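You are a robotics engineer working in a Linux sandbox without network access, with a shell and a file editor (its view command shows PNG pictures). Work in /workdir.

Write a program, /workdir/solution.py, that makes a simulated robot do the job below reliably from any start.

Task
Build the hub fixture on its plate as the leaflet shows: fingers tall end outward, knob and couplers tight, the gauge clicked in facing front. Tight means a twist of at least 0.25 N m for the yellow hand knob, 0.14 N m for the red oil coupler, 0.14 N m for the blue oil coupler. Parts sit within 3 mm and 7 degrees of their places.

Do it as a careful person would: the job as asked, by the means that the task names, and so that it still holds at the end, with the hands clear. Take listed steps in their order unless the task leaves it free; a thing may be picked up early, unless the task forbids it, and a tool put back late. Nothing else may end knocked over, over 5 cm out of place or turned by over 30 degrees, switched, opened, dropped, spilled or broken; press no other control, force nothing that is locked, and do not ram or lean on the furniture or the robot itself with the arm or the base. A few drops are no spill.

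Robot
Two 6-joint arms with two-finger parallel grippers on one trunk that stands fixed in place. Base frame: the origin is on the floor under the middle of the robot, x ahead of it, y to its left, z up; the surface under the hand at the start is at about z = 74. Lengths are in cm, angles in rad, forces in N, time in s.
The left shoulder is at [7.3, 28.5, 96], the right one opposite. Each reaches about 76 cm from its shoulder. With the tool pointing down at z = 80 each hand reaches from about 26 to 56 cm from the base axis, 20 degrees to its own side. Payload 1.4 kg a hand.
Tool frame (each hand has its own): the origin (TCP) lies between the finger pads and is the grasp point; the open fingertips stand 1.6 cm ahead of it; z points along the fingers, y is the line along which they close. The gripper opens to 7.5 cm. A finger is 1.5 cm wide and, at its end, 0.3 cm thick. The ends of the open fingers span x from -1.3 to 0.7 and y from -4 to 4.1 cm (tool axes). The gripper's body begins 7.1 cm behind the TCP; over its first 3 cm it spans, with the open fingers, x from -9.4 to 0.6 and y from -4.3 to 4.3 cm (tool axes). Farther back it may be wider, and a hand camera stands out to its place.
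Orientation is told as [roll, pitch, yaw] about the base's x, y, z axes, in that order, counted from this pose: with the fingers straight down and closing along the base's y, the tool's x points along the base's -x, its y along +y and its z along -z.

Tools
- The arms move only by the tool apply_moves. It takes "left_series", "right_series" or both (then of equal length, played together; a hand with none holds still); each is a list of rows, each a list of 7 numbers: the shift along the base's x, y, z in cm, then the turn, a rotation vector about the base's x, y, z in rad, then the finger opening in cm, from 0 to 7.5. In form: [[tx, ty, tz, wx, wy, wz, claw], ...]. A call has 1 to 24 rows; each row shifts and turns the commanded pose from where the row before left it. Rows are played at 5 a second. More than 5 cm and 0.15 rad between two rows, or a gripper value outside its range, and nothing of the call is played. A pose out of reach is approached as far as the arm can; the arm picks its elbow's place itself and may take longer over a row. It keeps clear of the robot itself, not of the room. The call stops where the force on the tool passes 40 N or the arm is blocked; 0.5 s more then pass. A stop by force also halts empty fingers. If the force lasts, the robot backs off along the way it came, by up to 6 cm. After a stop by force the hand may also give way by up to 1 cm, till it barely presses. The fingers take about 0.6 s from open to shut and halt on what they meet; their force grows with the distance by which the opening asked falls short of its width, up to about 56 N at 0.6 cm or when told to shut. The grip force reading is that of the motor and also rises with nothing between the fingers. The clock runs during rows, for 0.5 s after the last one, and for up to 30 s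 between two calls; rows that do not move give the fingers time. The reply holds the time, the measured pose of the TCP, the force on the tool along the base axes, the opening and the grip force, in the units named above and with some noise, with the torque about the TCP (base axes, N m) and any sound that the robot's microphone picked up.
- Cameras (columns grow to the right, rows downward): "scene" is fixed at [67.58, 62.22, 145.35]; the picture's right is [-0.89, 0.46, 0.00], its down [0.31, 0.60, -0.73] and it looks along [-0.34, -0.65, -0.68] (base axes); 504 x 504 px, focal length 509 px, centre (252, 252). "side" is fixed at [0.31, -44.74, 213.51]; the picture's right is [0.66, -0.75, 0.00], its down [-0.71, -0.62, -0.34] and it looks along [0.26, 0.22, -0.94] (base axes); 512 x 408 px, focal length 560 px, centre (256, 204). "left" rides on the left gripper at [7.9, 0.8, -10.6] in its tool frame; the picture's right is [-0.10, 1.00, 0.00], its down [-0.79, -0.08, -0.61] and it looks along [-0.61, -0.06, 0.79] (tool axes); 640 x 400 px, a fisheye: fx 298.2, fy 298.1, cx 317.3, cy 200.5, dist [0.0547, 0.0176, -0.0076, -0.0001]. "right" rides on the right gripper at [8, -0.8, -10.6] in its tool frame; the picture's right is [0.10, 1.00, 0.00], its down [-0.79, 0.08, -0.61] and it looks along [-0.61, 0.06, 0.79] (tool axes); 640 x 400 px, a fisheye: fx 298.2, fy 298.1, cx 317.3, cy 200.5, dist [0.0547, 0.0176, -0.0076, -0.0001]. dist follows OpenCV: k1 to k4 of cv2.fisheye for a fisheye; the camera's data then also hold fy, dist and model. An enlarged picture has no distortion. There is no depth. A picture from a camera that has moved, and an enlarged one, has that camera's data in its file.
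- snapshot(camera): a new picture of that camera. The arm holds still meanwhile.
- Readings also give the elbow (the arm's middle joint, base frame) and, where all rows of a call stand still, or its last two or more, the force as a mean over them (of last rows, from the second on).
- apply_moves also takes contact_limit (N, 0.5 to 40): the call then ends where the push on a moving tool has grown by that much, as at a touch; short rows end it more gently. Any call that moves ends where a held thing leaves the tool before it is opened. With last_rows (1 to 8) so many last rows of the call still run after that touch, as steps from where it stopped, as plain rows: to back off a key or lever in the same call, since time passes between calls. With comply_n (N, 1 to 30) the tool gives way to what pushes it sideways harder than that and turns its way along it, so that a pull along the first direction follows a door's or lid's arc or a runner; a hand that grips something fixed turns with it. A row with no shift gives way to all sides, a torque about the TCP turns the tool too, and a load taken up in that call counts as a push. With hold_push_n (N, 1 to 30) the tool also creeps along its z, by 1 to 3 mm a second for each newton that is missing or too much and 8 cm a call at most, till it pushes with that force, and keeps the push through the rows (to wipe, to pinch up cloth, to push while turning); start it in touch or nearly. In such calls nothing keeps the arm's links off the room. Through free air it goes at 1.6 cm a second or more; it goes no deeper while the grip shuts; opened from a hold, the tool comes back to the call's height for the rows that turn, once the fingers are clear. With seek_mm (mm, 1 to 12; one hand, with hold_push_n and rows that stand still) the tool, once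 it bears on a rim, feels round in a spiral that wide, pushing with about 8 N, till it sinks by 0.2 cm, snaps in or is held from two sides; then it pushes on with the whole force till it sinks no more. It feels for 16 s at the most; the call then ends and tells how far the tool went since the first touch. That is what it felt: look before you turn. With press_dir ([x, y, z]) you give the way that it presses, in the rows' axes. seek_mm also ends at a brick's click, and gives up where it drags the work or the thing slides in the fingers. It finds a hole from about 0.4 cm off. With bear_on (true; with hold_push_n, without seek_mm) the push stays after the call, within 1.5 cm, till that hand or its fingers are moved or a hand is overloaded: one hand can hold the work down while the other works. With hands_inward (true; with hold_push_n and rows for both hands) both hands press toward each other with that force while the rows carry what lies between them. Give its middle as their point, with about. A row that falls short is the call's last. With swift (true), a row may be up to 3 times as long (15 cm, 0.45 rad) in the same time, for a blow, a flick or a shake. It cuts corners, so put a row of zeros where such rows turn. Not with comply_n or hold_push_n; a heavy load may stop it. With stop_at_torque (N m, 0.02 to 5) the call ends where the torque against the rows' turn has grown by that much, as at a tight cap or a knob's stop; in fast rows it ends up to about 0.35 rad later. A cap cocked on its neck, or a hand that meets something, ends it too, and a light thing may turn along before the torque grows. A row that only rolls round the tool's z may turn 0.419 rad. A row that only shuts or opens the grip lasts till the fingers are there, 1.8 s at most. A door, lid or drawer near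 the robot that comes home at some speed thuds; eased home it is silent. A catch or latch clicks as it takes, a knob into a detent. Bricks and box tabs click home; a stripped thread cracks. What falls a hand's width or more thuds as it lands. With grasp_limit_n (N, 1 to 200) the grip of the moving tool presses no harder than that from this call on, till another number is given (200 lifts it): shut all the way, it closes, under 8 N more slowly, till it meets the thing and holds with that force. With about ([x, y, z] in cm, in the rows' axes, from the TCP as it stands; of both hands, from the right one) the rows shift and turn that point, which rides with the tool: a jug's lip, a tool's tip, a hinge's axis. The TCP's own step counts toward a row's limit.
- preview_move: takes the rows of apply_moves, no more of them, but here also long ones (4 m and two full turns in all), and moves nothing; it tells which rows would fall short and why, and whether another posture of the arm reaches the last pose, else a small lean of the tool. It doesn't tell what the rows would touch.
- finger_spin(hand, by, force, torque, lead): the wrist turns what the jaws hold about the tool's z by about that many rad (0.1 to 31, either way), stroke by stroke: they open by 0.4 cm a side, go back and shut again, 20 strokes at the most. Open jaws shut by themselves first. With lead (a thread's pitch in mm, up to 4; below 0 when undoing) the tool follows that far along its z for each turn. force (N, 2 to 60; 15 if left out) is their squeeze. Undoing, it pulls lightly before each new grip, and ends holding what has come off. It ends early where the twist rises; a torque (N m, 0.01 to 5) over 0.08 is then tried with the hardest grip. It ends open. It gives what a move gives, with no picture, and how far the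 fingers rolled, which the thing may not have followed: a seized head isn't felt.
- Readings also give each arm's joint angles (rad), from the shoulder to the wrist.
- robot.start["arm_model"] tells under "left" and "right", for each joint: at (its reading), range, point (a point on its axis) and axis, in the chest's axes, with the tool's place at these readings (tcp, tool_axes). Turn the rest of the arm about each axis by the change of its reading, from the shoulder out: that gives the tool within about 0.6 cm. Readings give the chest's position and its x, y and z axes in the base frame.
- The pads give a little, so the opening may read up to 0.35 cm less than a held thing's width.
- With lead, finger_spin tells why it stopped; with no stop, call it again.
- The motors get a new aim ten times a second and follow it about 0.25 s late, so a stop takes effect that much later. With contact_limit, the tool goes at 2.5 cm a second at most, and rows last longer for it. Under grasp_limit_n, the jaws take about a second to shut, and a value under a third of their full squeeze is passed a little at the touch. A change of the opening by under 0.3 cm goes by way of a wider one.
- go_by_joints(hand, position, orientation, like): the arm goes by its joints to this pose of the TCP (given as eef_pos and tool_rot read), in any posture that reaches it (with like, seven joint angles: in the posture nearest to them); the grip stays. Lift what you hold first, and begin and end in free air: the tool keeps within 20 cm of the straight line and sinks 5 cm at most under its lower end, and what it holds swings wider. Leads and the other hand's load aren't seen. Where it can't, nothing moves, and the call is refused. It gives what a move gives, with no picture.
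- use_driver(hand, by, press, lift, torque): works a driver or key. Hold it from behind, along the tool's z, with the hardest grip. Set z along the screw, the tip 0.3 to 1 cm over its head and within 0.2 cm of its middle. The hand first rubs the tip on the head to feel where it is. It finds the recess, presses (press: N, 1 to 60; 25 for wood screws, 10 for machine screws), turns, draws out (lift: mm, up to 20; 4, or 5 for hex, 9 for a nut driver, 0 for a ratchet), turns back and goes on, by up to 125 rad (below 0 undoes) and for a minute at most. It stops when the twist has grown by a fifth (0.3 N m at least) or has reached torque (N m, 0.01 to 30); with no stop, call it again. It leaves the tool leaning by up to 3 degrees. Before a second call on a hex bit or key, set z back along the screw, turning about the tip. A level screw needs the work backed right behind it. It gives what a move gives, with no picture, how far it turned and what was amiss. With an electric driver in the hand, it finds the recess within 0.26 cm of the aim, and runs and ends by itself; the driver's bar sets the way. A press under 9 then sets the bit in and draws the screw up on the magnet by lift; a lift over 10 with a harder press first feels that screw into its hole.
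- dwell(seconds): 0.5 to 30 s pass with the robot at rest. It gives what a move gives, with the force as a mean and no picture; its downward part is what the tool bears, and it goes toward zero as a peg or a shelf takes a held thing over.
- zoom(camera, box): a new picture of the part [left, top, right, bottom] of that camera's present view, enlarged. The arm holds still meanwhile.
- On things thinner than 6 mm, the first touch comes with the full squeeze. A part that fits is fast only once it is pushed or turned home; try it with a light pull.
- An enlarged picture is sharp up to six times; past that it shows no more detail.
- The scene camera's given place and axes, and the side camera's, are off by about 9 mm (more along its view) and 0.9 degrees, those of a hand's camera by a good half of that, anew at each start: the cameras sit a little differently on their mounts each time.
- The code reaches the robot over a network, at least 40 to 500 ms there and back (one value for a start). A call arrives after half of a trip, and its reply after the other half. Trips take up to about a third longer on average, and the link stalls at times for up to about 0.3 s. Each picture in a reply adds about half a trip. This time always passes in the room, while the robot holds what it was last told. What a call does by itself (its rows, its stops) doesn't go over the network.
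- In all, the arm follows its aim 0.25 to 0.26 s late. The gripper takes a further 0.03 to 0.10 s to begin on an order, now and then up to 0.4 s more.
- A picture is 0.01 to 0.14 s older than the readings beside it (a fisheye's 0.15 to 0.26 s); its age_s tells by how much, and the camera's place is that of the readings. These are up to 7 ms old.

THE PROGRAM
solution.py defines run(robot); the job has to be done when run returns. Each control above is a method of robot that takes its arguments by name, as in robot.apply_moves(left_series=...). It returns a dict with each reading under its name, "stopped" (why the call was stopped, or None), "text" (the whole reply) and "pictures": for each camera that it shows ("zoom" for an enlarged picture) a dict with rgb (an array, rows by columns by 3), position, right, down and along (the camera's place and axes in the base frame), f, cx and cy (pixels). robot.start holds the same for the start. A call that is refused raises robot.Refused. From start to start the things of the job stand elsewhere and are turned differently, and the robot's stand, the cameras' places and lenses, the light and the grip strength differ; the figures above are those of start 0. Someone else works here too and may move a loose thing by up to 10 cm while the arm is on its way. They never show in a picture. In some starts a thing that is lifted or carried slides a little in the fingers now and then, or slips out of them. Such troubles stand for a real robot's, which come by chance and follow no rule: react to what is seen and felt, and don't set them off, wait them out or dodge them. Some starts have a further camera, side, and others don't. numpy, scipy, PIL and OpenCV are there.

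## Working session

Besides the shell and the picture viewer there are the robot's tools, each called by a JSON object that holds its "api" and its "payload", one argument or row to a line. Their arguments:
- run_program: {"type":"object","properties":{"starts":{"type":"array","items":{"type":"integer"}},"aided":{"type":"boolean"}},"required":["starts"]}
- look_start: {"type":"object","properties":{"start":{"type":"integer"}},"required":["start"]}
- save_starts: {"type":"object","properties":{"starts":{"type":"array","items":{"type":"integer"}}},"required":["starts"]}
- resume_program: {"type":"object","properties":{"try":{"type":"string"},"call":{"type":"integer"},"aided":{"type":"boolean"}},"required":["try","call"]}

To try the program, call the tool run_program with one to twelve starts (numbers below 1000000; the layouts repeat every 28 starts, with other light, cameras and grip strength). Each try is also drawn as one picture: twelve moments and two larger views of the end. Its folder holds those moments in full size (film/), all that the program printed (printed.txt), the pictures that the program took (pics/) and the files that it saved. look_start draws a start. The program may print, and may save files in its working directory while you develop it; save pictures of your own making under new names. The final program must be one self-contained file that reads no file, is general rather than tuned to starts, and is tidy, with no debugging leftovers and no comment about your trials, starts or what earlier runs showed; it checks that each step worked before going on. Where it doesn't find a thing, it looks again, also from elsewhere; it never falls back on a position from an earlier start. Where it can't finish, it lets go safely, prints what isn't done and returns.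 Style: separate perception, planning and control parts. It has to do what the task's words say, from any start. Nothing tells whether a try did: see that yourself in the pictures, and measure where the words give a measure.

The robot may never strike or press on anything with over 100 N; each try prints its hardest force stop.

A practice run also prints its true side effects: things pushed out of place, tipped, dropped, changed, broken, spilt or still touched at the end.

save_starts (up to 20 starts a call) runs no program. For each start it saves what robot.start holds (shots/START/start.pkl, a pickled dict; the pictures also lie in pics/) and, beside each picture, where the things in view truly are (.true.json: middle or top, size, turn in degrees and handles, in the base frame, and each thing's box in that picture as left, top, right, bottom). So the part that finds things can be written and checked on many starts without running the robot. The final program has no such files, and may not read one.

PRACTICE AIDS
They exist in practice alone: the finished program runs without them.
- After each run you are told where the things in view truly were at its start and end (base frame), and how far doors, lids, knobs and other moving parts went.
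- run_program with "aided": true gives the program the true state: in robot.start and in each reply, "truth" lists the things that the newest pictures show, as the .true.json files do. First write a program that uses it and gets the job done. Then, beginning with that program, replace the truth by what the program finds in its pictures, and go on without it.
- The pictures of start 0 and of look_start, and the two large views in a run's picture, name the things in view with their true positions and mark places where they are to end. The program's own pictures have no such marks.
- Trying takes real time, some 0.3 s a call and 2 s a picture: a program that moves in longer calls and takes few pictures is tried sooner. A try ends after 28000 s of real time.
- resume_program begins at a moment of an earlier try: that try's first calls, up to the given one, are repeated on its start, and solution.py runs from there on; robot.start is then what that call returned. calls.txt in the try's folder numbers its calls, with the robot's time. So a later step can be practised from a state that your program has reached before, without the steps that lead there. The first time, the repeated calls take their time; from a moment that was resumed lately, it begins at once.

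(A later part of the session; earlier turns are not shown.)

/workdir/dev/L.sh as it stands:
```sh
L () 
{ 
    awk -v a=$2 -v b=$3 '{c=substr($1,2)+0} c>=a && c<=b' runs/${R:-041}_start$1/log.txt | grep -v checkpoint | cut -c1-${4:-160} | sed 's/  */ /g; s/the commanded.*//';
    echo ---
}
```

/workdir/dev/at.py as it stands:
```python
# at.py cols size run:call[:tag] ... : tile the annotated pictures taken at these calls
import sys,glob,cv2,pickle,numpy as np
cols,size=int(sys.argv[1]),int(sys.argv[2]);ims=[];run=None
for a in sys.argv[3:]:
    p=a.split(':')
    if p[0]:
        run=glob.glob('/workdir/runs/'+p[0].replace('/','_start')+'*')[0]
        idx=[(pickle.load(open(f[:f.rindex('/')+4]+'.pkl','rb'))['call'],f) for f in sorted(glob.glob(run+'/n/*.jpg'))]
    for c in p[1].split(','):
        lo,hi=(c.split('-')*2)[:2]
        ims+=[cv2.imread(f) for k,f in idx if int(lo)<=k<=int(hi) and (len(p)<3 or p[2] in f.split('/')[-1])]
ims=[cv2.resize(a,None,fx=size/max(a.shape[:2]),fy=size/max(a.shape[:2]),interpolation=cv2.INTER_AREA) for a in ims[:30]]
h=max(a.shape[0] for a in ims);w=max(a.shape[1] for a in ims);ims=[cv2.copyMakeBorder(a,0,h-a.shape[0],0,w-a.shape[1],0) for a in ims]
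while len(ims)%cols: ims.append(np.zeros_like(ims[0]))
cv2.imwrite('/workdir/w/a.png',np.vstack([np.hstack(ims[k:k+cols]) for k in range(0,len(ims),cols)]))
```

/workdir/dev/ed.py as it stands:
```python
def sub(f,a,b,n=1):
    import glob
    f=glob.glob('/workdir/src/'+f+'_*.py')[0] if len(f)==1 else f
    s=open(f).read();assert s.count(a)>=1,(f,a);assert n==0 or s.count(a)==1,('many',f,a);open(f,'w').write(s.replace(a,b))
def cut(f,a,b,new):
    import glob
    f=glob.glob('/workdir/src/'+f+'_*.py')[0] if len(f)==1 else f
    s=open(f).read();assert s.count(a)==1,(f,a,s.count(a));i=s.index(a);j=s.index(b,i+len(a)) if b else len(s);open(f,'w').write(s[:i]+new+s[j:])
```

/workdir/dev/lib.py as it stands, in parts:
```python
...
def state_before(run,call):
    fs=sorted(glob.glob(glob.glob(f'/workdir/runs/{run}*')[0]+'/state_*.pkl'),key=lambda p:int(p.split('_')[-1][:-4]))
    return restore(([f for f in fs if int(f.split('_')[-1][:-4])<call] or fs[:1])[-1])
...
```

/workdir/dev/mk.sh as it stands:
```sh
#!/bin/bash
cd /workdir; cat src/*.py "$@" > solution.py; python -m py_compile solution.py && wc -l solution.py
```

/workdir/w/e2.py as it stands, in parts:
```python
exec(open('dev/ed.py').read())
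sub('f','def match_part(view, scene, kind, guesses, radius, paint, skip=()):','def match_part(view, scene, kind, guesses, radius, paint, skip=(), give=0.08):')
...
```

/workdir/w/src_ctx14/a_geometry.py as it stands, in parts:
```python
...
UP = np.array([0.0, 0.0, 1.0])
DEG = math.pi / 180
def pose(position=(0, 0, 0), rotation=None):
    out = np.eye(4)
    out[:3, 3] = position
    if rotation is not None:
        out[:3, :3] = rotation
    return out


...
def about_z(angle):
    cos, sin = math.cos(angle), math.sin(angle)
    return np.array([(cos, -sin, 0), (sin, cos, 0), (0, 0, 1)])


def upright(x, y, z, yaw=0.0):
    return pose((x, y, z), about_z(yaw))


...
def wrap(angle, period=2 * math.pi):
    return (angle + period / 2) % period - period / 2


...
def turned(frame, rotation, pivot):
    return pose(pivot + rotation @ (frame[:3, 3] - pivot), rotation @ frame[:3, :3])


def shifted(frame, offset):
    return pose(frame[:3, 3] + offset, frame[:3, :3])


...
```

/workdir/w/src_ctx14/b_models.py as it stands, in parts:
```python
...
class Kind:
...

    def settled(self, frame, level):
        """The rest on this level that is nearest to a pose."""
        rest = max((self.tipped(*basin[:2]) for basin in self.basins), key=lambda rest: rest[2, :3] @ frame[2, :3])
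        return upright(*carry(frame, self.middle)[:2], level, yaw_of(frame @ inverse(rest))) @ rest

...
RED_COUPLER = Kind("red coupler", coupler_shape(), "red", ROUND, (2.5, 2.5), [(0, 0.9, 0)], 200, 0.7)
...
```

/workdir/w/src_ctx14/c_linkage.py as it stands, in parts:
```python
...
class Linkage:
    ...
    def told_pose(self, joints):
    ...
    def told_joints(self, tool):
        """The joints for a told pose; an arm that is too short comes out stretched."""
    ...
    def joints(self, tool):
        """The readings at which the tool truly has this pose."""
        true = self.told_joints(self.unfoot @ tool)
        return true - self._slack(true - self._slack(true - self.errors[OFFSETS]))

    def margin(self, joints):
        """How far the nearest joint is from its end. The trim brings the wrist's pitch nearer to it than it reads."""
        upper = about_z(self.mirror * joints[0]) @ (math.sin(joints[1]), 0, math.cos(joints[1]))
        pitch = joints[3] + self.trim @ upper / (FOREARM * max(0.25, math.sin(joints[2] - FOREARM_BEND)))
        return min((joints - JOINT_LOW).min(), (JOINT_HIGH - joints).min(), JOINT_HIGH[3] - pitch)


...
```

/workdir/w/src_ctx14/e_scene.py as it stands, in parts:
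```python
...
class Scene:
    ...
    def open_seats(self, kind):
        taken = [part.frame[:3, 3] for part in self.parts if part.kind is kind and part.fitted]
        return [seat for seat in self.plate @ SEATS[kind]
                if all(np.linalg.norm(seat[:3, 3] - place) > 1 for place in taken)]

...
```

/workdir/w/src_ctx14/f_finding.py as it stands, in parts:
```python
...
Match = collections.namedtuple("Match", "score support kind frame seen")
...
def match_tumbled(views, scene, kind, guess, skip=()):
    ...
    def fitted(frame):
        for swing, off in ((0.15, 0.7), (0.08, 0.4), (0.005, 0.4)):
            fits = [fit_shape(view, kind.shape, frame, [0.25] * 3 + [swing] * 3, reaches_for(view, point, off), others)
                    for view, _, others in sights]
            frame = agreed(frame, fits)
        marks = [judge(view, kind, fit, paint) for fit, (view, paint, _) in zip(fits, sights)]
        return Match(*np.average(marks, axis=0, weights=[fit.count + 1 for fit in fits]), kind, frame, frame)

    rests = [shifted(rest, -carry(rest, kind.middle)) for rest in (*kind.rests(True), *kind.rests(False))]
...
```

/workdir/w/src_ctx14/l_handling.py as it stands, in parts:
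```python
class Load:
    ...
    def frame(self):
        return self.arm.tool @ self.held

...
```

```bash
cd /workdir; python dev/at.py 6 300 054/141:695-704:examine 054/141:998-1007:examine 054/145:1374-1383:examine 054/149:790-835:examine 054/153:880-900:examine 054/159:96-104:examine
```

```text
(no output)
```

View /workdir/w/a.png

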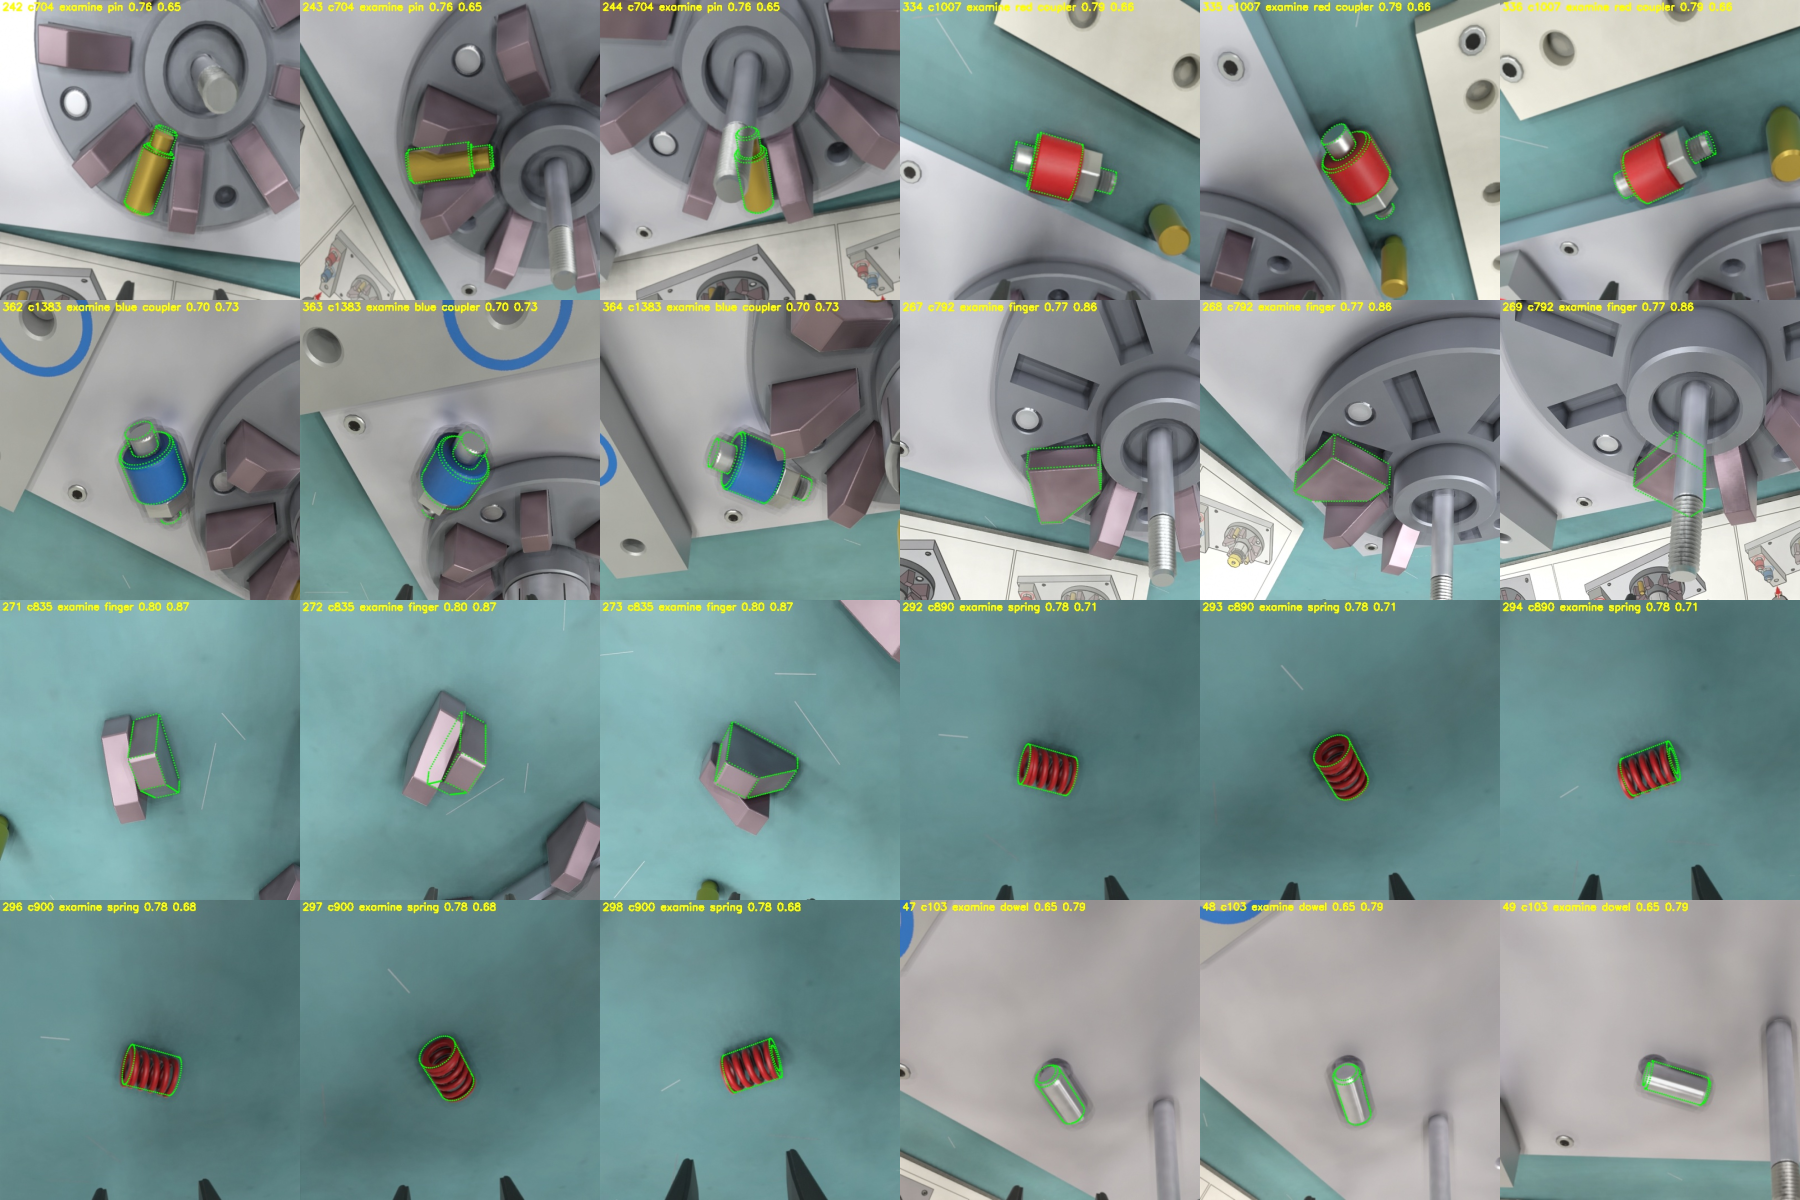

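```bash
cd /workdir; source dev/L.sh; R=054; for a in "146 126 166" "165 845 866" "156 704 720" "141 625 650"; do echo "#### $a"; L $a 200 | grep -E "plan|at grasp|!!|refind|stopped|gripped"; done
```

```text
#### 146 126 166
[126] == plan dowel 2.71 right 3.00 tilt 28.00 0 up 0.00 roll 0.00 direct [16.486 0.026 74. ] 0.16
[128] refind dowel 0.8421558 [0.328 0.049 0.284] 0.00
[130] at grasp [ 0.869 -0.035 1.175] [ 0.218 0.225 -0.331]
[130] !! the fingers do not get round the dowel
[131] == plan dowel 3.59 right 3.00 tilt 34.00 0 up 0.00 roll 0.00 direct [16.814 0.075 74. ] 0.21
[133] refind dowel 0.8804008 [ 0.143 -0.038 0.215] 0.00
[135] at grasp [2.218 0.023 3.445] [-0.4 -0.206 0.08 ]
[135] !! the fingers do not get round the dowel
[136] == plan dowel 4.30 right 3.00 tilt 20.00 0 up 0.00 roll 0.00 direct [16.957 0.038 74. ] 0.27
[138] refind dowel 0.8336245 [-0.089 0.048 0.3 ] -0.00
[140] at grasp [0.606 0.095 1.045] [-0.13 0.008 -0.163]
[140] !! the fingers do not get round the dowel
[141] == plan dowel 6.26 right 3.00 tilt 34.00 0 up 0.00 roll 0.00 direct [16.868 0.086 74. ] 0.29
[143] refind dowel 0.8797647 [ 0.07 -0.078 0.229] 0.00
[145] at grasp [ 2.301 -0.14 3.25 ] [-0.361 0.523 0.152]
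[145] !! the fingers do not get round the dowel
[146] == plan dowel 7.14 right 3.00 tilt 20.00 0 up 0.00 roll 0.00 direct [16.938 0.008 74. ] 0.34
[148] refind dowel 0.8503018 [-0.082 0.108 0.294] 0.00
[150] at grasp [0.63 0.036 1.062] [-0.008 0.176 -0.16 ]
[150] !! the fingers do not get round the dowel
[151] == plan dowel 9.02 right 3.00 tilt 28.00 1.20 up 0.00 roll 0.00 direct [16.856 0.116 74. ] 0.35
[153] refind dowel 0.8243761 [ 0.152 -0.115 0.335] 0.00
[155] at grasp [ 1.602 -0.146 2.485] [-0.779 0.278 0.328]
[155] !! the fingers do not get round the dowel
[156] == plan dowel 9.79 right 3.00 tilt 34.00 0 up 0.00 roll 0.00 direct [17.008 0. 74. ] 0.37
[158] refind dowel 0.8920863 [-0.082 0.041 0.241] 0.00
[160] at grasp [2.27 0.171 3.811] [0.32 0.194 0.225]
[160] !! the fingers do not get round the dowel
[161] == plan dowel 10.96 right 3.00 tilt 20.00 0 up 0.00 roll 0.00 direct [16.926 0.042 74. ] 0.42
[163] refind dowel 0.79743093 [0.052 0.147 0.005] -0.00
[165] at grasp [0.154 0.115 0.322] [ 0.162 -0.09 -0.119]
[166] at grasp [0.065 0.043 0.042] [ 0.163 -0.146 -0.007]
#### 165 845 866
[845] == plan spring 2.13 right 3.50 tilt 35.00 0 up 0.40 roll 0.00 direct [42.913 -4.766 74. ] 0.07
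[847] refind spring 0.8981482 [-0.018 -0.132 -0.218] -0.00
[849] at grasp [ 0.083 -0.05 0.712] [ 0.1 -0.149 -0.014]
[850] at grasp [ 0.064 -0.046 0.682] [-0.256 -0.558 -0.111]
[851] at grasp [ 0.187 -0.169 0.693] [-0.115 -0.553 -0.299]
[852] at grasp [0.053 0.026 0.674] [-0.361 -0.336 -0.054]
[852] !! the fingers do not get round the spring
[853] == plan spring 3.86 right 3.50 tilt 35.00 0 up 0.40 roll 0.00 direct [42.895 -4.897 74. ] 0.12
[855] refind spring 0.9228395 [ 0.166 -0.23 -0.232] -0.00
[857] at grasp [-0.03 0.017 0.783] [-0.058 -0.274 0.338]
[858] at grasp [ 0.081 -0.098 0.73 ] [-0.059 -0.162 0.057]
[859] at grasp [-0.021 0.056 0.719] [-0.148 -0.165 0.164]
[860] at grasp [ 0.072 -0.101 0.712] [-0.237 -0.282 -0.074]
[860] !! the fingers do not get round the spring
[861] == plan spring 5.38 right 3.50 tilt 29.00 1.30 up 0.00 roll 0.00 direct [43.061 -5.127 74. ] 0.17
[863] refind spring 0.9458891 [-0.092 0.043 -0.196] -0.00
[865] at grasp [-0.232 -0.246 0.169] [ 0.177 0.293 -0.274]
[866] at grasp [-0.164 -0.249 -0.107] [-0.105 0.401 -0.008]
#### 156 704 720
[704] == plan spring 1.76 right 3.50 tilt 29.00 0 up 0.40 roll 0.00 direct [ 37.815 -25.481 74. ] 0.07
[706] refind spring 0.9602649 [ 0.461 -0.277 -0.209] -0.00
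[706] == plan spring 3.26 right 3.50 tilt 38.00 0 up 0.40 roll 0.00 direct [ 38.276 -25.758 74. ] 0.07
[708] refind spring 0.89261746 [ 0.081 -0.019 -0.118] -0.00
[708] == plan spring 3.98 right 3.50 tilt 35.00 0.80 up 0.40 roll 0.00 direct [ 38.357 -25.777 74. ] 0.12
[710] refind spring 0.9395973 [-0.012 0.015 -0.208] -0.00
[712] at grasp [ 0.109 -0.049 0.529] [-0.131 -0.269 0.108]
[713] at grasp [ 0.115 -0.04 0.5 ] [-0.131 -0.555 0.11 ]
[714] at grasp [ 0.122 -0.006 0.48 ] [ 0.008 -0.439 0.152]
[715] at grasp [ 0.132 -0.02 0.46 ] [-0.087 -0.44 0.085]
[715] !! the fingers do not get round the spring
[716] == plan spring 5.05 right 3.50 tilt 16.00 1.30 up 0.00 roll 0.00 direct [ 38.345 -25.762 74. ] 0.17
[718] refind spring 0.9935065 [-0.188 0.012 -0.165] 0.00
[720] at grasp [0.16 0.065 0.352] [-0.058 -0.077 -0.119]
#### 141 625 650
[625] == plan finger 5.92 right 1.78 tilt 35.00 0.35 up 0.00 roll 0.00 relay [ 44.23 -34.201 74. ] 0.02
[627] refind finger 0.68758833 [ 0.264 0.125 -0.006] -0.00
[627] == plan finger 6.15 right 1.78 tilt 29.00 0.35 up 0.00 roll 0.00 relay [ 44.494 -34.076 74. ] 0.01
[629] refind finger 0.81959116 [-0.038 0.114 0.027] 0.01
[631] at grasp [ 0.798 -0.113 1.207] [-0.008 -1.951 0.124]
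[631] !! the fingers do not get round the finger
[632] == plan finger 7.79 right 1.78 tilt 24.00 0.70 up 0.00 roll 0.00 relay [ 44.456 -33.962 74. ] 0.03
[634] refind finger 0.7891385 [ 0.049 -0.066 0.008] 0.00
[636] at grasp [ 0.865 -0.235 0.806] [-0.223 -1.558 0.025]
[637] at grasp [ 1.133 -0.129 0.732] [ 0.064 -2.237 0.196]
[637] !! the fingers do not get round the finger
[638] == plan finger 8.42 right 1.78 tilt 8.00 0.35 up 0.00 roll 0.00 relay [ 44.506 -34.029 74. ] 0.06
[640] refind finger 0.78155184 [-0.064 0.02 -0.009] -0.04
[642] at grasp [ 0.149 -0.021 1.037] [-0.23 -0.116 -0.056]
[642] !! the fingers do not get round the finger
[643] == plan finger 8.14 right 4.90 tilt 0.00 2.50 up 0.00 roll 0.00 relay [ 44.442 -34.008 74. ] 0.12
[646] refind finger 0.95202166 [-0.198 -0.283 0.063] 0.01
[648] at grasp [0.128 0.009 0.047] [-0.053 -0.097 0.172]
[649] gripped finger 3.21 55.00
```

```bash
cd /workdir; source dev/L.sh; R=054; for a in "155 640 696" "165 764 810" "162 540 604" "145 486 506" "153 703 730"; do echo "#### $a"; L $a 200 | grep -E "plan|at grasp|!!|refind|stopped|gripped"; done
```

```text
#### 155 640 696
[640] == plan pin 4.86 right 3.19 tilt 54.85 0.29 up 0.00 roll 6.60 relay [ 37.48 -67.58 74.781] 89.46
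[642] refind pin 0.9227883 [ 0.016 0.183 -0.313] -0.00
[644] at grasp [-0.064 0.022 0.756] [-0.586 0.543 0.266]
[645] at grasp [-0.212 -0.151 0.722] [-0.443 0.839 -0.263]
[646] at grasp [-0.21 -0.151 0.68 ] [-0.749 1.039 -0.186]
[647] at grasp [-0.199 -0.124 0.636] [-0.855 1.014 -0.022]
[647] !! the fingers do not get round the pin
[648] == plan pin 6.28 right 3.19 tilt 54.87 0.50 up 0.00 roll 6.60 relay [ 37.496 -67.397 74.781] 89.48
[650] refind pin 0.91445374 [-0.007 -0.004 -0.259] -0.00
[652] at grasp [ 0.169 -0.021 0.687] [-0.761 -0.139 0.128]
[653] at grasp [ 0.012 -0.221 0.647] [-0.503 0.293 -0.13 ]
[654] at grasp [-0.018 -0.214 0.602] [-0.583 0.384 -0.176]
[655] at grasp [ 0.005 -0.224 0.588] [-0.587 0.499 0.145]
[655] !! the fingers do not get round the pin
[656] == plan pin 7.37 right 3.19 tilt 54.90 0.17 up 0.00 roll 6.60 relay [ 37.488 -67.401 74.781] 89.51
[658] refind pin 0.925 [-0.181 -0.183 -0.306] -0.00
[660] at grasp [0.066 0.055 0.744] [-0.58 0.318 -0.009]
[661] at grasp [-0.107 -0.156 0.733] [-0.489 0.384 -0.286]
[662] at grasp [-0.096 -0.148 0.692] [-0.549 0.47 -0.108]
[663] at grasp [-0.085 -0.144 0.645] [-0.463 0.378 -0.006]
[663] !! the fingers do not get round the pin
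[664] == plan pin 8.52 right 3.19 tilt 58.20 0.89 up 0.00 roll 3.30 relay [ 37.307 -67.584 74.781] 89.51
[666] refind pin 0.9171598 [ 0.201 0.168 -0.257] 0.00
[668] at grasp [-0.263 0.179 0.657] [-0.464 1.268 0.024]
[669] at grasp [-0.372 0.039 0.622] [-0.18 1.503 -0.202]
[670] at grasp [-0.33 0.018 0.563] [-0.247 1.589 -0.081]
[671] at grasp [-0.319 0.031 0.513] [-0.194 1.465 0.102]
[671] !! the fingers do not get round the pin
[672] == plan pin 9.58 right 3.19 tilt 58.22 0.69 up 0.00 roll 3.30 relay [ 37.509 -67.416 74.781] 89.53
[674] refind pin 0.910559 [-0.215 -0.216 -0.257] -0.00
[676] at grasp [0.023 0.193 0.682] [-0.005 -0.049 0.448]
[677] at grasp [-0.124 0.014 0.671] [-0.059 0.312 -0.073]
[678] at grasp [-0.124 0.019 0.641] [-0.501 0.651 -0.206]
[679] at grasp [-0.131 0.013 0.592] [-0.663 0.868 0.097]
[679] !! the fingers do not get round the pin
[680] == plan pin 10.67 right 3.19 tilt 54.95 0.29 up 0.00 roll 6.60 relay [ 37.294 -67.632 74.781] 89.56
[682] refind pin 0.9219556 [ 0.023 0.051 -0.294] -0.00
[684] at grasp [ 0.12 -0.043 0.748] [-0.297 0.197 0.3 ]
[685] at grasp [-0.064 -0.25 0.701] [-0.476 0.149 -0.246]
[686] at grasp [ 0.004 -0.11 0.631] [-1.166 0.802 -0.003]
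[687] at grasp [-0.031 -0.203 0.641] [-1.049 0.858 0.226]
[687] !! the fingers do not get round the pin
[688] == plan pin 11.73 right 3.19 tilt 39.56 0.97 up 0.00 roll 0.00 relay [ 37.317 -67.581 74.781] 89.57
[692] refind pin 0.8768116 [-0.005 0.019 0.129] 0.00
[694] at grasp [-0.085 -0.186 0.148] [-0.706 -0.31 -0.344]
[695] gripped pin 1.30 30.50
#### 165 764 810
[764] == plan pin 2.81 right 3.19 tilt 52.70 0.01 up 0.00 roll 3.30 relay [ 43.878 -44.288 74.695] 90.00
[768] refind pin 0.9085168 [-0.257 0.079 -0.269] 0.00
[770] at grasp [-0.016 -0.063 0.539] [-0.148 -0.207 -0.161]
[771] at grasp [ 0.002 -0.045 0.523] [-0.413 -0.008 0.129]
[772] at grasp [-0.021 -0.299 0.493] [-0.385 0.185 -0.108]
[773] at grasp [-0.003 -0.029 0.469] [-0.962 0.188 0.38 ]
[773] !! the fingers do not get round the pin
[774] == plan pin 4.14 right 3.19 tilt 52.72 0.18 up 0.00 roll 3.30 relay [ 43.62 -44.209 74.695] 90.02
[777] refind pin 0.90988374 [-0.023 0.01 -0.269] 0.00
[779] at grasp [-0.068 0.063 0.514] [-0.487 0.277 -0.047]
[780] at grasp [-0.118 -0.131 0.478] [-0.492 0.332 -0.081]
[781] at grasp [-0.107 -0.121 0.48 ] [-0.511 0.24 -0.02 ]
[782] at grasp [-0.077 -0.11 0.46 ] [-0.51 0.239 -0.02 ]
[782] !! the fingers do not get round the pin
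[783] == plan pin 5.31 right 3.19 tilt 56.04 0.38 up 0.00 roll 0.00 relay [ 43.598 -44.2 74.695] 90.04
[786] refind pin 0.8994083 [ 0.01 -0.018 -0.248] 0.00
[788] at grasp [0.16 0.076 0.502] [ 0.085 -0.365 0.213]
[789] at grasp [ 0.105 -0.128 0.478] [ 0.016 -0.161 -0.196]
[790] at grasp [ 0.128 -0.035 0.497] [-1.179 0.058 0.54 ]
[791] at grasp [ 0.108 -0.084 0.463] [-1.005 0.027 0.322]
[791] !! the fingers do not get round the pin
[792] == plan pin 6.35 right 3.19 tilt 49.45 0.01 up 0.00 roll 6.60 relay [ 43.608 -44.218 74.695] 90.05
[795] refind pin 0.9111675 [-0.071 -0.183 -0.276] 0.00
[797] at grasp [ 0.011 -0.122 0.552] [0.027 0.366 0.05 ]
[798] at grasp [-0.022 -0.097 0.522] [-0.678 0.298 0.195]
[799] at grasp [-0.052 -0.299 0.491] [-0.572 0.23 -0.166]
[800] at grasp [ 0.005 -0.098 0.454] [-0.95 0.396 0.264]
[800] !! the fingers do not get round the pin
[801] == plan pin 7.38 right 3.19 tilt 56.06 0.56 up 0.00 roll 0.00 relay [ 43.537 -44.401 74.695] 90.06
[804] refind pin 0.9045751 [ 0.087 0.194 -0.231] -0.00
[806] at grasp [-0.064 0.121 0.429] [ 0.025 0.207 -0.273]
[807] at grasp [-0.104 -0.084 0.467] [-0.093 0.335 -0.118]
[808] at grasp [-0.054 0.078 0.439] [-0.262 0.365 0.157]
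[809] at grasp [-0.104 -0.056 0.435] [-0.345 0.287 0.156]
[810] gripped pin 1.29 25.70
#### 162 540 604
[540] == plan finger 7.29 right 4.90 tilt 12.10 0.17 up 0.00 roll 111.90 relay [ 39.647 -51.984 74.59 ] 90.00
[542] refind finger 0.9681972 [-0.11 0.031 -0.206] -0.00
[544] at grasp [-0.08 0.292 0.558] [0.475 0.486 0.116]
[545] at grasp [-0.167 0.075 0.509] [ 0.482 -0.021 0.231]
[546] at grasp [-0.059 0.237 0.49 ] [ 0.523 -0.161 0.394]
[547] at grasp [-0.055 0.234 0.504] [ 0.912 -0.198 0.127]
[547] !! the fingers do not get round the finger
[548] == plan finger 8.32 right 4.90 tilt 12.11 0.18 up 0.00 roll 111.90 relay [ 39.537 -51.953 74.59 ] 90.01
[550] refind finger 0.96070755 [ 0.141 0.172 -0.246] -0.00
[552] at grasp [ 0.107 -0.165 0.554] [-0.187 0.128 0.094]
[553] at grasp [ 0.123 -0.201 0.541] [ 0.406 -0.429 -0.285]
[554] at grasp [ 0.119 -0.198 0.523] [ 0.545 -0.633 -0.464]
[555] at grasp [ 0.119 -0.21 0.492] [ 0.474 -0.533 -0.605]
[555] !! the fingers do not get round the finger
[556] == plan finger 9.41 right 4.90 tilt 12.11 0.22 up 0.00 roll 111.90 relay [ 39.679 -51.78 74.59 ] 90.01
[559] refind finger 0.9362895 [-0.019 0.002 -0.238] -0.00
[561] at grasp [-0.126 -0.028 0.558] [-0.187 0.24 0.049]
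[562] at grasp [ 0.002 -0.056 0.503] [ 0.29 -0.074 -0.062]
[563] at grasp [-0.015 -0.066 0.463] [ 0.286 -0.184 -0.126]
[564] at grasp [ 0.008 -0.072 0.435] [ 0.429 -0.279 -0.24 ]
[565] gripped finger 3.04 55.10
[581] == plan finger 3.81 right 4.90 tilt 49.40 0.56 up 0.00 roll 6.60 relay [ 37.803 -55.32 74.59 ] 90.00
[583] refind finger 0.9836956 [-0.157 0.139 -0.205] -0.00
[585] at grasp [ 0.252 -0.138 0.609] [-0.512 -0.389 0.088]
[586] at grasp [ 0.215 -0.217 0.604] [ 0.016 -0.744 -0.245]
[587] at grasp [ 0.213 -0.165 0.555] [ 0.122 -0.714 -0.179]
[588] at grasp [ 0.16 -0.112 0.528] [ 0.267 -0.977 -0.474]
[588] !! the fingers do not get round the finger
[589] == plan finger 5.61 right 4.90 tilt 49.40 0.56 up 0.00 roll 6.60 relay [ 37.646 -55.181 74.59 ] 90.00
[591] refind finger 0.9836956 [-0.024 0.006 -0.236] -0.00
[593] at grasp [0.046 0.072 0.581] [-0.133 0.355 -0.007]
[594] at grasp [-0.027 -0.033 0.565] [ 0.917 -1.124 -0.425]
[595] at grasp [0.019 0.033 0.532] [ 0.74 -0.641 -0.149]
[596] at grasp [0.012 0.022 0.492] [ 0.738 -0.643 -0.379]
[596] !! the fingers do not get round the finger
[597] == plan finger 7.29 right 4.90 tilt 37.40 0.89 up 0.00 roll 6.60 relay [ 37.622 -55.175 74.59 ] 90.00
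[600] refind finger 0.8876692 [0.257 0.209 0.267] -0.00
[602] at grasp [-0.059 0.016 -0.095] [-0.001 0.054 0.233]
[603] gripped finger 3.02 55.50
#### 145 486 506
[486] == plan finger 5.01 right 1.78 tilt 24.00 0.35 up 0.00 roll 0.00 relay [ 48.578 -13.834 74. ] 0.05
[488] refind finger 0.81765634 [ 0.347 -0.116 -0.284] -0.01
[490] at grasp [0.862 0.494 1.074] [ 0.61 -2.069 0.044]
[490] !! the fingers do not get round the finger
[491] == plan finger 5.96 right 1.78 tilt 29.00 0.70 up 0.00 roll 0.00 relay [ 48.926 -13.949 74. ] 0.03
[493] refind finger 0.7881443 [-0.084 0.193 -0.286] 0.00
[495] at grasp [0.603 0.217 0.717] [ 0.697 -1.327 0.199]
[496] at grasp [0.553 0.261 0.698] [ 0.587 -1.336 -0.081]
[497] at grasp [0.553 0.259 0.669] [ 0.493 -1.333 -0.021]
[498] at grasp [0.631 0.026 0.617] [ 0.586 -1.444 -0.248]
[498] !! the fingers do not get round the finger
[499] == plan finger 9.25 right 4.90 tilt 46.00 2.50 up 0.00 roll 0.00 relay [ 48.841 -13.756 74. ] 0.04
[501] refind finger 0.8442368 [-0.628 -0.026 -0.16 ] 0.06
[503] at grasp [-0.157 0.019 0.208] [-0.238 0.773 0.046]
[504] at grasp [-0.01 -0.132 -0.017] [-0.026 0.233 -0.141]
[505] gripped finger 3.12 57.80
#### 153 703 730
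[703] == plan finger 3.80 right 4.90 tilt 49.40 0.56 up 0.00 roll 6.60 relay [ 43.665 -42.699 74.59 ] 90.00
[706] refind finger 0.85214573 [-0.271 -0.183 -0.254] -0.00
[708] at grasp [0.223 0.082 0.541] [-0.407 -0.088 0.505]
[709] at grasp [ 0.158 -0.103 0.501] [-0.353 -0.106 0.104]
[710] at grasp [ 0.107 -0.123 0.482] [-0.36 0.046 0.237]
[711] at grasp [ 0.191 -0.108 0.493] [-0.544 -0.141 0.286]
[711] !! the fingers do not get round the finger
[712] == plan finger 5.60 right 4.90 tilt 49.41 0.56 up 0.00 roll 6.60 relay [ 43.394 -42.881 74.59 ] 90.01
[714] refind finger 0.8654101 [ 0.042 0.069 -0.257] -0.00
[716] at grasp [0.307 0.154 0.515] [ 0.217 -0.39 0.174]
[717] at grasp [ 0.219 -0.077 0.499] [ 0.004 -0.121 -0.122]
[718] at grasp [0.265 0.015 0.492] [-1.194 0.075 0.713]
[719] at grasp [ 0.285 -0.023 0.451] [-1.115 -0.048 0.605]
[719] !! the fingers do not get round the finger
[720] == plan finger 7.40 right 4.90 tilt 37.41 0.89 up 0.00 roll 6.60 relay [ 43.435 -42.812 74.59 ] 90.01
[724] refind finger 0.7581225 [-0.029 0.041 0.055] -0.00
[726] at grasp [-0.239 -0.254 -0.065] [-0.172 0.328 -0.229]
[727] at grasp [ 0.008 -0.106 -0.022] [-0.073 -0.082 -0.146]
[728] gripped finger 3.05 51.80
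```

```bash
cd /workdir; cat > /tmp/e.py <<'EOF'
exec(open('dev/ed.py').read())
sub('b','''    def settled(self, frame, level):
        """The rest on this level that is nearest to a pose."""
''','''    def squared(self, frame):
        """The same pose, turned about the part's own axis so that its y lies as level as its symmetry allows."""
        spin = math.atan2(-frame[2, 1], -frame[2, 0])
        return frame @ upright(0, 0, 0, spin - wrap(spin, self.period) if self.period else spin)

    def settled(self, frame, level):
        """The rest on this level that is nearest to a pose."""
''')
sub('f','''        return Match(*np.average(marks, axis=0, weights=[fit.count + 1 for fit in fits]), kind, frame, frame)
''','''        return Match(*np.average(marks, axis=0, weights=[fit.count + 1 for fit in fits]), kind, kind.squared(frame), frame)
''')
EOF
python /tmp/e.py; dev/mk.sh dev/hooks.py; cat dev/lib.py; source dev/L.sh; R=054; L 145 1253 1335 220 | grep -v checkpoint | head -60
```

```text
2799 solution.py
import glob,os,sys,pickle,json,time
exec(''.join(open(f).read() for f in sorted(glob.glob('/workdir/src/*.py'))+['/workdir/dev/hooks.py']))
def load_pic(path):
    p=json.load(open(path+'.json'));p['rgb']=cv2.imread(path+'.png')[...,::-1];return p
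def overlay(view,items,scale=1,others=(),img=None):
    im=cv2.resize(view.rgb[...,::-1],None,fx=scale,fy=scale,interpolation=cv2.INTER_CUBIC) if img is None else img
    for k,(shape,frame) in enumerate(items):
        _,px,_,_=seen_edges(view,shape,inverse(view.frame)@frame,others)
        for p in (px+0.5)*scale-0.5: cv2.circle(im,(int(round(p[0]*16)),int(round(p[1]*16))),12,[(0,255,0),(0,0,255),(255,0,255),(0,255,255)][k%4],-1,cv2.LINE_AA,4)
    return im
def tile(ims,out,cols=3,size=None):
    if size: ims=[cv2.resize(a,None,fx=size/max(a.shape[:2]),fy=size/max(a.shape[:2]),interpolation=cv2.INTER_AREA) for a in ims]
    h=max(a.shape[0] for a in ims);w=max(a.shape[1] for a in ims)
    ims=[cv2.copyMakeBorder(a,0,h-a.shape[0],0,w-a.shape[1],0) for a in ims]
    while len(ims)%cols: ims.append(np.zeros_like(ims[0]))
    cv2.imwrite(out,np.vstack([np.hstack(ims[k:k+cols]) for k in range(0,len(ims),cols)]))
def label(im,t): cv2.putText(im,str(t),(4,16),0,0.5,(0,255,255),1);return im
def load_log(path):
    d=pickle.load(open(path,'rb'));Ls={}
    for k,x in d['links'].items(): L=Linkage.__new__(Linkage);L.__dict__.update(x);Ls[k]=L
    V=[]
    for t,x in d['views']:
        x.pop('tone',None);v=View.__new__(View);v.__dict__.update(x);v.linkage=Ls[v.side];v.locate();v.tag=t;v.forget();V.append(v)
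    d['V']=V;d['L']=Ls;return d
def last_state(run):
    return restore(max(glob.glob(f'/workdir/runs/{run}/state_*.pkl'),key=lambda p:int(p.split('_')[-1][:-4])))
def pic_view(run,num,w,side=None):
    f=glob.glob(f'/workdir/runs/{run}/pics/{num:03d}_*.png')[0][:-4];p=load_pic(f);v=View(p)
    arms=[a for a in w.arms if side in (None,a.side)]
    if f.split('_')[-1] in ('left','right'): arms=[a for a in w.arms if a.side==f.split('_')[-1]]
    a=max(arms,key=lambda a:-np.abs(a.linkage.told_pose(a.linkage.told_joints(v.given@inverse(a.linkage.told_mount)))@a.linkage.told_mount-v.given).max()+0.01*a.linkage.margin(a.linkage.told_joints(v.given@inverse(a.linkage.told_mount))))
    v.linkage=a.linkage;v.joints=a.linkage.told_joints(v.given@inverse(a.linkage.told_mount));v.table_hues=table_hues(v,a.table_hues);v.locate();return v

def raw_view(run,num,b=None):
    d=pickle.load(open(glob.glob(f'/workdir/runs/{run}*')[0]+f'/n/{num:03d}.pkl','rb'));v=View.__new__(View);v.__dict__.update(d);v.rgb=cv2.imdecode(d['jpg'],1);v.forget()
    b=b or state_before(run,d['call']);v.linkage=b.arms[0 if d['side']>0 else 1].linkage;v.linkage.adopt(d['errors']);v.locate();v.b=b;return v
def state_before(run,call):
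    fs=sorted(glob.glob(glob.glob(f'/workdir/runs/{run}*')[0]+'/state_*.pkl'),key=lambda p:int(p.split('_')[-1][:-4]))
    return restore(([f for f in fs if int(f.split('_')[-1][:-4])<call] or fs[:1])[-1])
def note_at(run,call,tag):
    d=glob.glob(f'/workdir/runs/{run}*')[0]
    for f in sorted(glob.glob(d+f'/n/*_{tag}.jpg')):
        n=int(f.split('/')[-1][:3])
        if pickle.load(open(d+f'/n/{n:03d}.pkl','rb'))['call']==call: return n
_named['BEAM']=STAND;_restore0=restore
def restore(path):
    b=_restore0(path);sc=b.scene
    if 'beam' in sc.fixed: del sc.fixed['beam'];sc.fixed={'stand':Thing(STAND,np.eye(4)),**sc.fixed}
    for t in sc.things():
        t.__dict__.setdefault('confirmed',False);t.__dict__.setdefault('landings',[])
    b.__dict__.setdefault('vetted',{})
    return b
class Fixed:
    def __init__(s,L,frame,errors): s.mirror=L.mirror;s.mount=L.told_mount@twist(errors[-6:]);s._t=frame@inverse(s.mount);s.frame=frame;s.shoulder=L.shoulder
    def tool(s,j): return s._t
    def camera(s,j): return s.frame
_sb={}
def raw_view(run,num,b=None):
    d=pickle.load(open(glob.glob(f'/workdir/runs/{run}*')[0]+f'/n/{num:03d}.pkl','rb'));v=View.__new__(View);v.__dict__.update(d);v.rgb=cv2.imdecode(d['jpg'],1);v.forget()
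    b=b or state_before(run,d['call']);v.linkage=Fixed(b.arms[0 if d['side']>0 else 1].linkage,d['frame'],d['errors']);v.locate();v.b=b;return v
def notes(run,tag):
    return [int(f.split('/')[-1][:3]) for f in sorted(glob.glob(glob.glob(f'/workdir/runs/{run}*')[0]+f'/n/*_{tag}.jpg'))]
[1255] examine red coupler 3 0.76 0.68 (array([44.699, 20.221, 76.998]), array([0. , 0.017, 1. ]), 'settled', True) guess [44.643 19.977 76.7 ] [0. 0. 1.]
[1255] truth []
[1255] == plan red coupler 1.00 left 4.30 tilt 35.00 0 up 0.00 roll 0.00 direct [44.699 20.221 74.9 ] 0.00
[1257] refind red coupler 0.8378414 [ 0.092 -0.126 0.152] 0.00
[1259] at grasp [-0.249 -0.035 -0.006] [-0.215 0.061 0.011]
[1260] at grasp [-0.172 -0.067 -0.072] [ 0.057 0.296 -0.201]
[1261] gripped red coupler 2.37 57.80
[1263] held 0.78 152 152 [ 0.277 -0.062 -0.192] [ 0.005 -0.226 -0.01 ] 2.37
[1263] new leave 0.75 False
[1266] held 0.84 151 152 [-0.038 0.033 0.029] [ 0.044 -0.181 -0.084] 2.37
[1266] base 0.80 329 [-0.1 -0.063 0.087 -0.001 -0. -0.001]
[1268] dab 0.90 hover [0.135 0.03 1.098] end [ 0.083 -0.17 0.419] bias [0. 0.] [-0.129 -0.464 -0.002] [0.0, 0.6, 1.4]
[1269] span 45.00 -45.00
[1272] catch -2.62 1.16 [0.9, -0.4, 2.9]
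[1276] dab 0.90 hover [-0.106 0.067 0.422] end [0.112 0.237 0.456] bias [0. 0.] [ 0.211 0.45 -0.031] [1.7, -2.6, 2.8]
[1277] span 45.00 -45.00
[1280] catch -2.72 2.33 [5.0, -2.9, 5.6]
[1284] dab 0.90 hover [-0.085 0.081 0.406] end [-0.115 0.08 0.387] bias [0. 0.] [ 0.206 0.567 -0.258] [-0.4, 0.4, 3.0]
[1285] span 45.00 -45.00
[1288] catch -2.65 2.11 [5.1, -2.6, 4.8]
[1290] resume [-0. -0.071 -0.043 -0.061 0.002 -0.008]
[1291] resume [-0. -0.068 0.034 0.009 0.001 -0.002]
[1292] resume [ 0.001 -0.07 0.052 -0.011 0.002 0.001]
[1293] stopped: apply_moves stopped in row 2 (left hand): the arm was blocked; 
[1293] !! stopped in row 2 (left hand): the arm was blocked; 
[1295] resume [-0.004 -0.026 -0.047 0.07 -0.003 0.001]
[1296] held 0.82 140 155 [ 0.229 -0.238 -0.212] [ 0.099 -2.249 -0.19 ] 2.35
[1297] stopped: apply_moves stopped in row 6 (left hand): the arm was blocked; 
[1297] !! while putting aside: stopped in row 6 (left hand): the arm was blocked; 
[1298] stopped: apply_moves stopped in row 6 (left hand): the force on the tool passed its limit at 40 N (the readings are from after the stop); 
[1298] !! stopped in row 6 (left hand): the force on the tool passed its limit at 40 N (the readings are from after the stop); 
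[1299] resume [-0.012 -0.093 -0.025 0.075 -0.031 0.002]
[1300] stopped: apply_moves stopped in row 6 (left hand): the arm was blocked; 
[1300] !! stopped in row 6 (left hand): the arm was blocked; 
[1301] stopped: apply_moves stopped in row 4 (left hand): the force on the tool passed its limit at 40 N (the readings are from after the stop); 
[1301] !! stopped in row 4 (left hand): the force on the tool passed its limit at 40 N (the readings are from after the stop); 
[1302] resume [ 0.005 -0.027 -0.08 0.012 -0.055 0.011]
[1333] examine red coupler 3 0.73 0.72 (array([ 46.731, -10.546, 80.988]), array([ 0.005, -0.015, 1. ]), 'settled', True) guess [ 46.862 -10.421 80.3 ] [-0. -0. 1.]
[1333] truth []
[1333] missing []
[1333] == plan red coupler 0.25 right 4.30 tilt 8.00 0 up 0.00 roll 0.00 direct [ 46.731 -10.546 79.4 ] 0.00
[1335] refind red coupler 0.70538455 [-0.037 -0.065 -0.263] 0.00
---
```

```bash
cd /workdir; grep -E "^ *(126[7-9]|127[0-6])\b" runs/054_start145/calls.txt | cut -c1-700; ls runs/054_start145 | grep -v state_; python dev/at.py 6 300 054/145:1263-1335
```

```text
1267 2698.4 s apply_moves
1268 2700.0 s apply_moves
1269 2701.3 s apply_moves
1270 2703.1 s apply_moves
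1271 2706.2 s apply_moves
1272 2707.5 s apply_moves
1273 2709.6 s apply_moves
1274 2712.2 s apply_moves
1275 2714.3 s apply_moves
1276 2715.4 s apply_moves
calls.txt
film
film.png
log.txt
n
pics
printed.txt
solution.py
```

View /workdir/w/a.png

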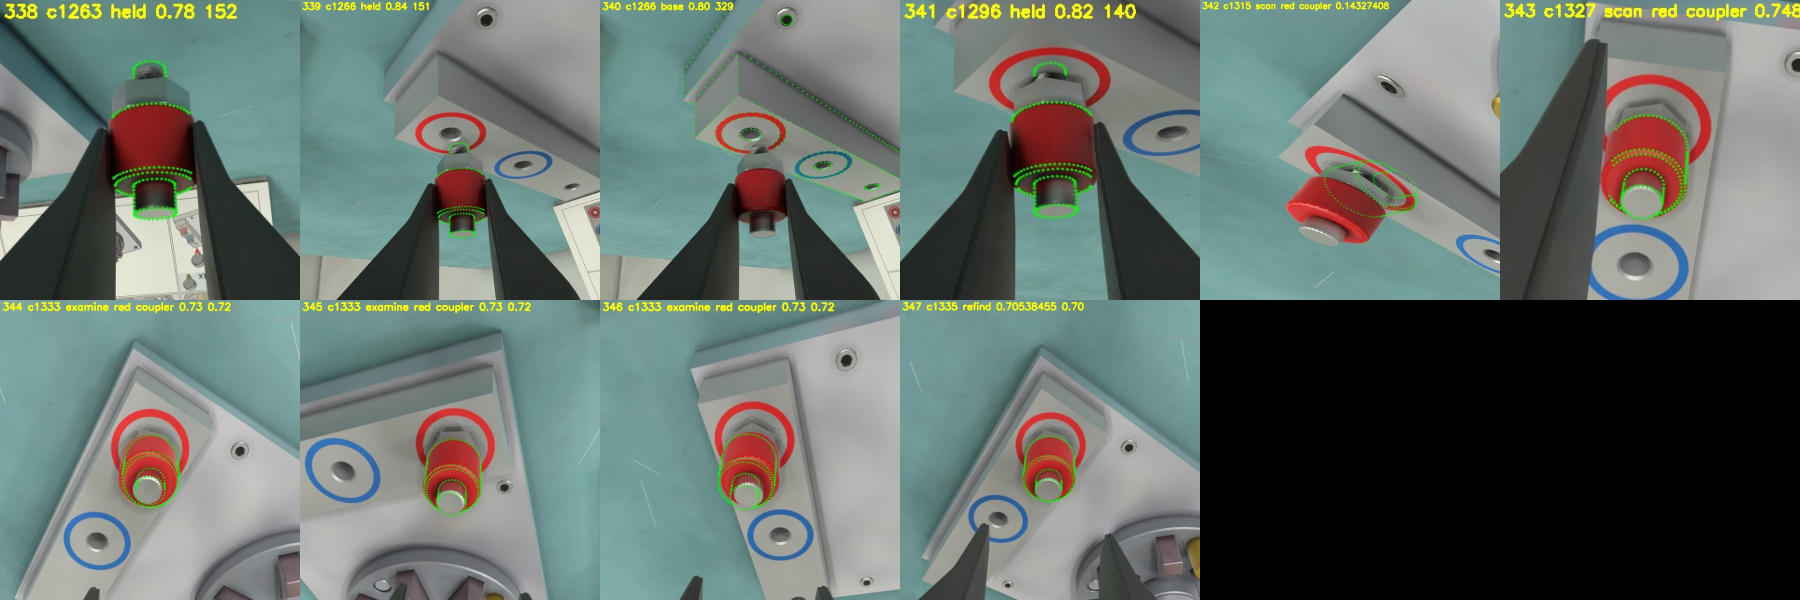

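```bash
cd /workdir/w; cat > u1.py <<'EOF'
exec(open('/workdir/dev/lib.py').read())
d=pickle.load(open('/workdir/runs/054_start145/n/339.pkl','rb'))
b=state_before('054_start145',1266);L=b.arms[1].linkage
print(L.errors[:6],L.trim,L.straightest)
tool=L.tool(d['joints']);part=d['frames'][0];seat=b.scene.open_seats(RED_COUPLER)[0]
tool=shifted(tool,(seat-part)[:3,3]+0.4*UP)
for a in range(45,-61,-15):
    t=turned(tool,about_z(a*DEG),seat[:3,3]);j=L.joints(t);j2=L.told_joints(L.told_pose(j))
    print(a,j,'%.2f'%L.margin(j),(L.tool(j)-t)[:3,3],np.abs(j2-j).max(),L.told_pose(j)[:3,3])
EOF
timeout 100 python u1.py; ls /workdir/runs/054_start145/film; tail -c 1500 /workdir/runs/054_start145/printed.txt
```

```text
[-0.001 -0.001  0.001 -0.096 -0.006  0.02 ] [-2.305  0.23   0.286] 0.8818442695366275
45 [0.845 1.173 0.7   0.938 2.01  0.729] 0.21 [ 0.  0. -0.] 1.6653345369377348e-15 [46.512 -9.048 81.168]
30 [0.82  1.054 0.948 0.711 1.879 0.456] 0.46 [ 0.  0. -0.] 4.440892098500626e-16 [46.546 -8.802 80.93 ]
15 [0.79  0.999 1.064 0.592 1.726 0.201] 0.57 [ 0.  0. -0.] 3.3306690738754696e-16 [46.645 -8.591 80.786]
0 [ 0.756  0.984  1.096  0.558  1.558 -0.045] 0.61 [ 0.  0. -0.] 8.881784197001252e-16 [46.76  -8.467 80.732]
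-15 [ 0.723  1.005  1.053  0.604  1.392 -0.292] 0.56 [ 0.  0. -0.] 4.440892098500626e-16 [46.934 -8.38  80.775]
-30 [ 0.693  1.067  0.923  0.736  1.242 -0.55 ] 0.43 [ 0.  0. -0.] 3.3306690738754696e-16 [47.166 -8.327 80.908]
-45 [ 0.669  1.202  0.642  0.987  1.115 -0.828] 0.15 [ 0.  0. -0.] 3.3306690738754696e-16 [47.419 -8.341 81.144]
-60 [ 0.652  1.402  0.233  1.339  1.025 -1.129] -0.26 [-1.173  0.888 -0.253] 0.013921280228165467 [46.498 -7.521 81.206]
00_0s.png
01_51s.png
02_136s.png
03_222s.png
04_390s.png
05_633s.png
06_1024s.png
07_1273s.png
08_1580s.png
09_1948s.png
10_2527s.png
11_3100s.png
finger: DROP
finger: the finger does not sit in its place
finger: DROP
finger: the finger is not in the hand as it should be
finger: the fingers do not get round the finger
finger: the fingers do not get round the finger
pin: DROP
spring: DROP
spring: no spring is to be found
spring: no spring is to be found
spring: no spring is to be found
giving up on the spring
collet: DROP
knob tightened to 1.00 N m
the knob holds, but the pictures do not show it fully home
red coupler: DROP
red coupler: stopped in row 2 (left hand): the arm was blocked; the commanded pose is now the measured one
red coupler: stopped in row 6 (left hand): the force on the tool passed its limit at 40 N (the readings are from after the stop); the commanded pose is now the measured one
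stopped in row 6 (left hand): the arm was blocked; the commanded pose is now the measured one
stopped in row 4 (left hand): the force on the tool passed its limit at 40 N (the readings are from after the stop); the commanded pose is now the measured one
red coupler tightened to 1.00 N m
the red coupler holds, but the pictures do not show it fully home
blue coupler: DROP
blue coupler: no way is found to bring a blue coupler to its place
blue coupler: no way is found to bring a blue coupler to its place
blue coupler: no way is found to bring a blue coupler to its place
giving up on the blue coupler
not done: 1 x spring, 1 x blue coupler
```

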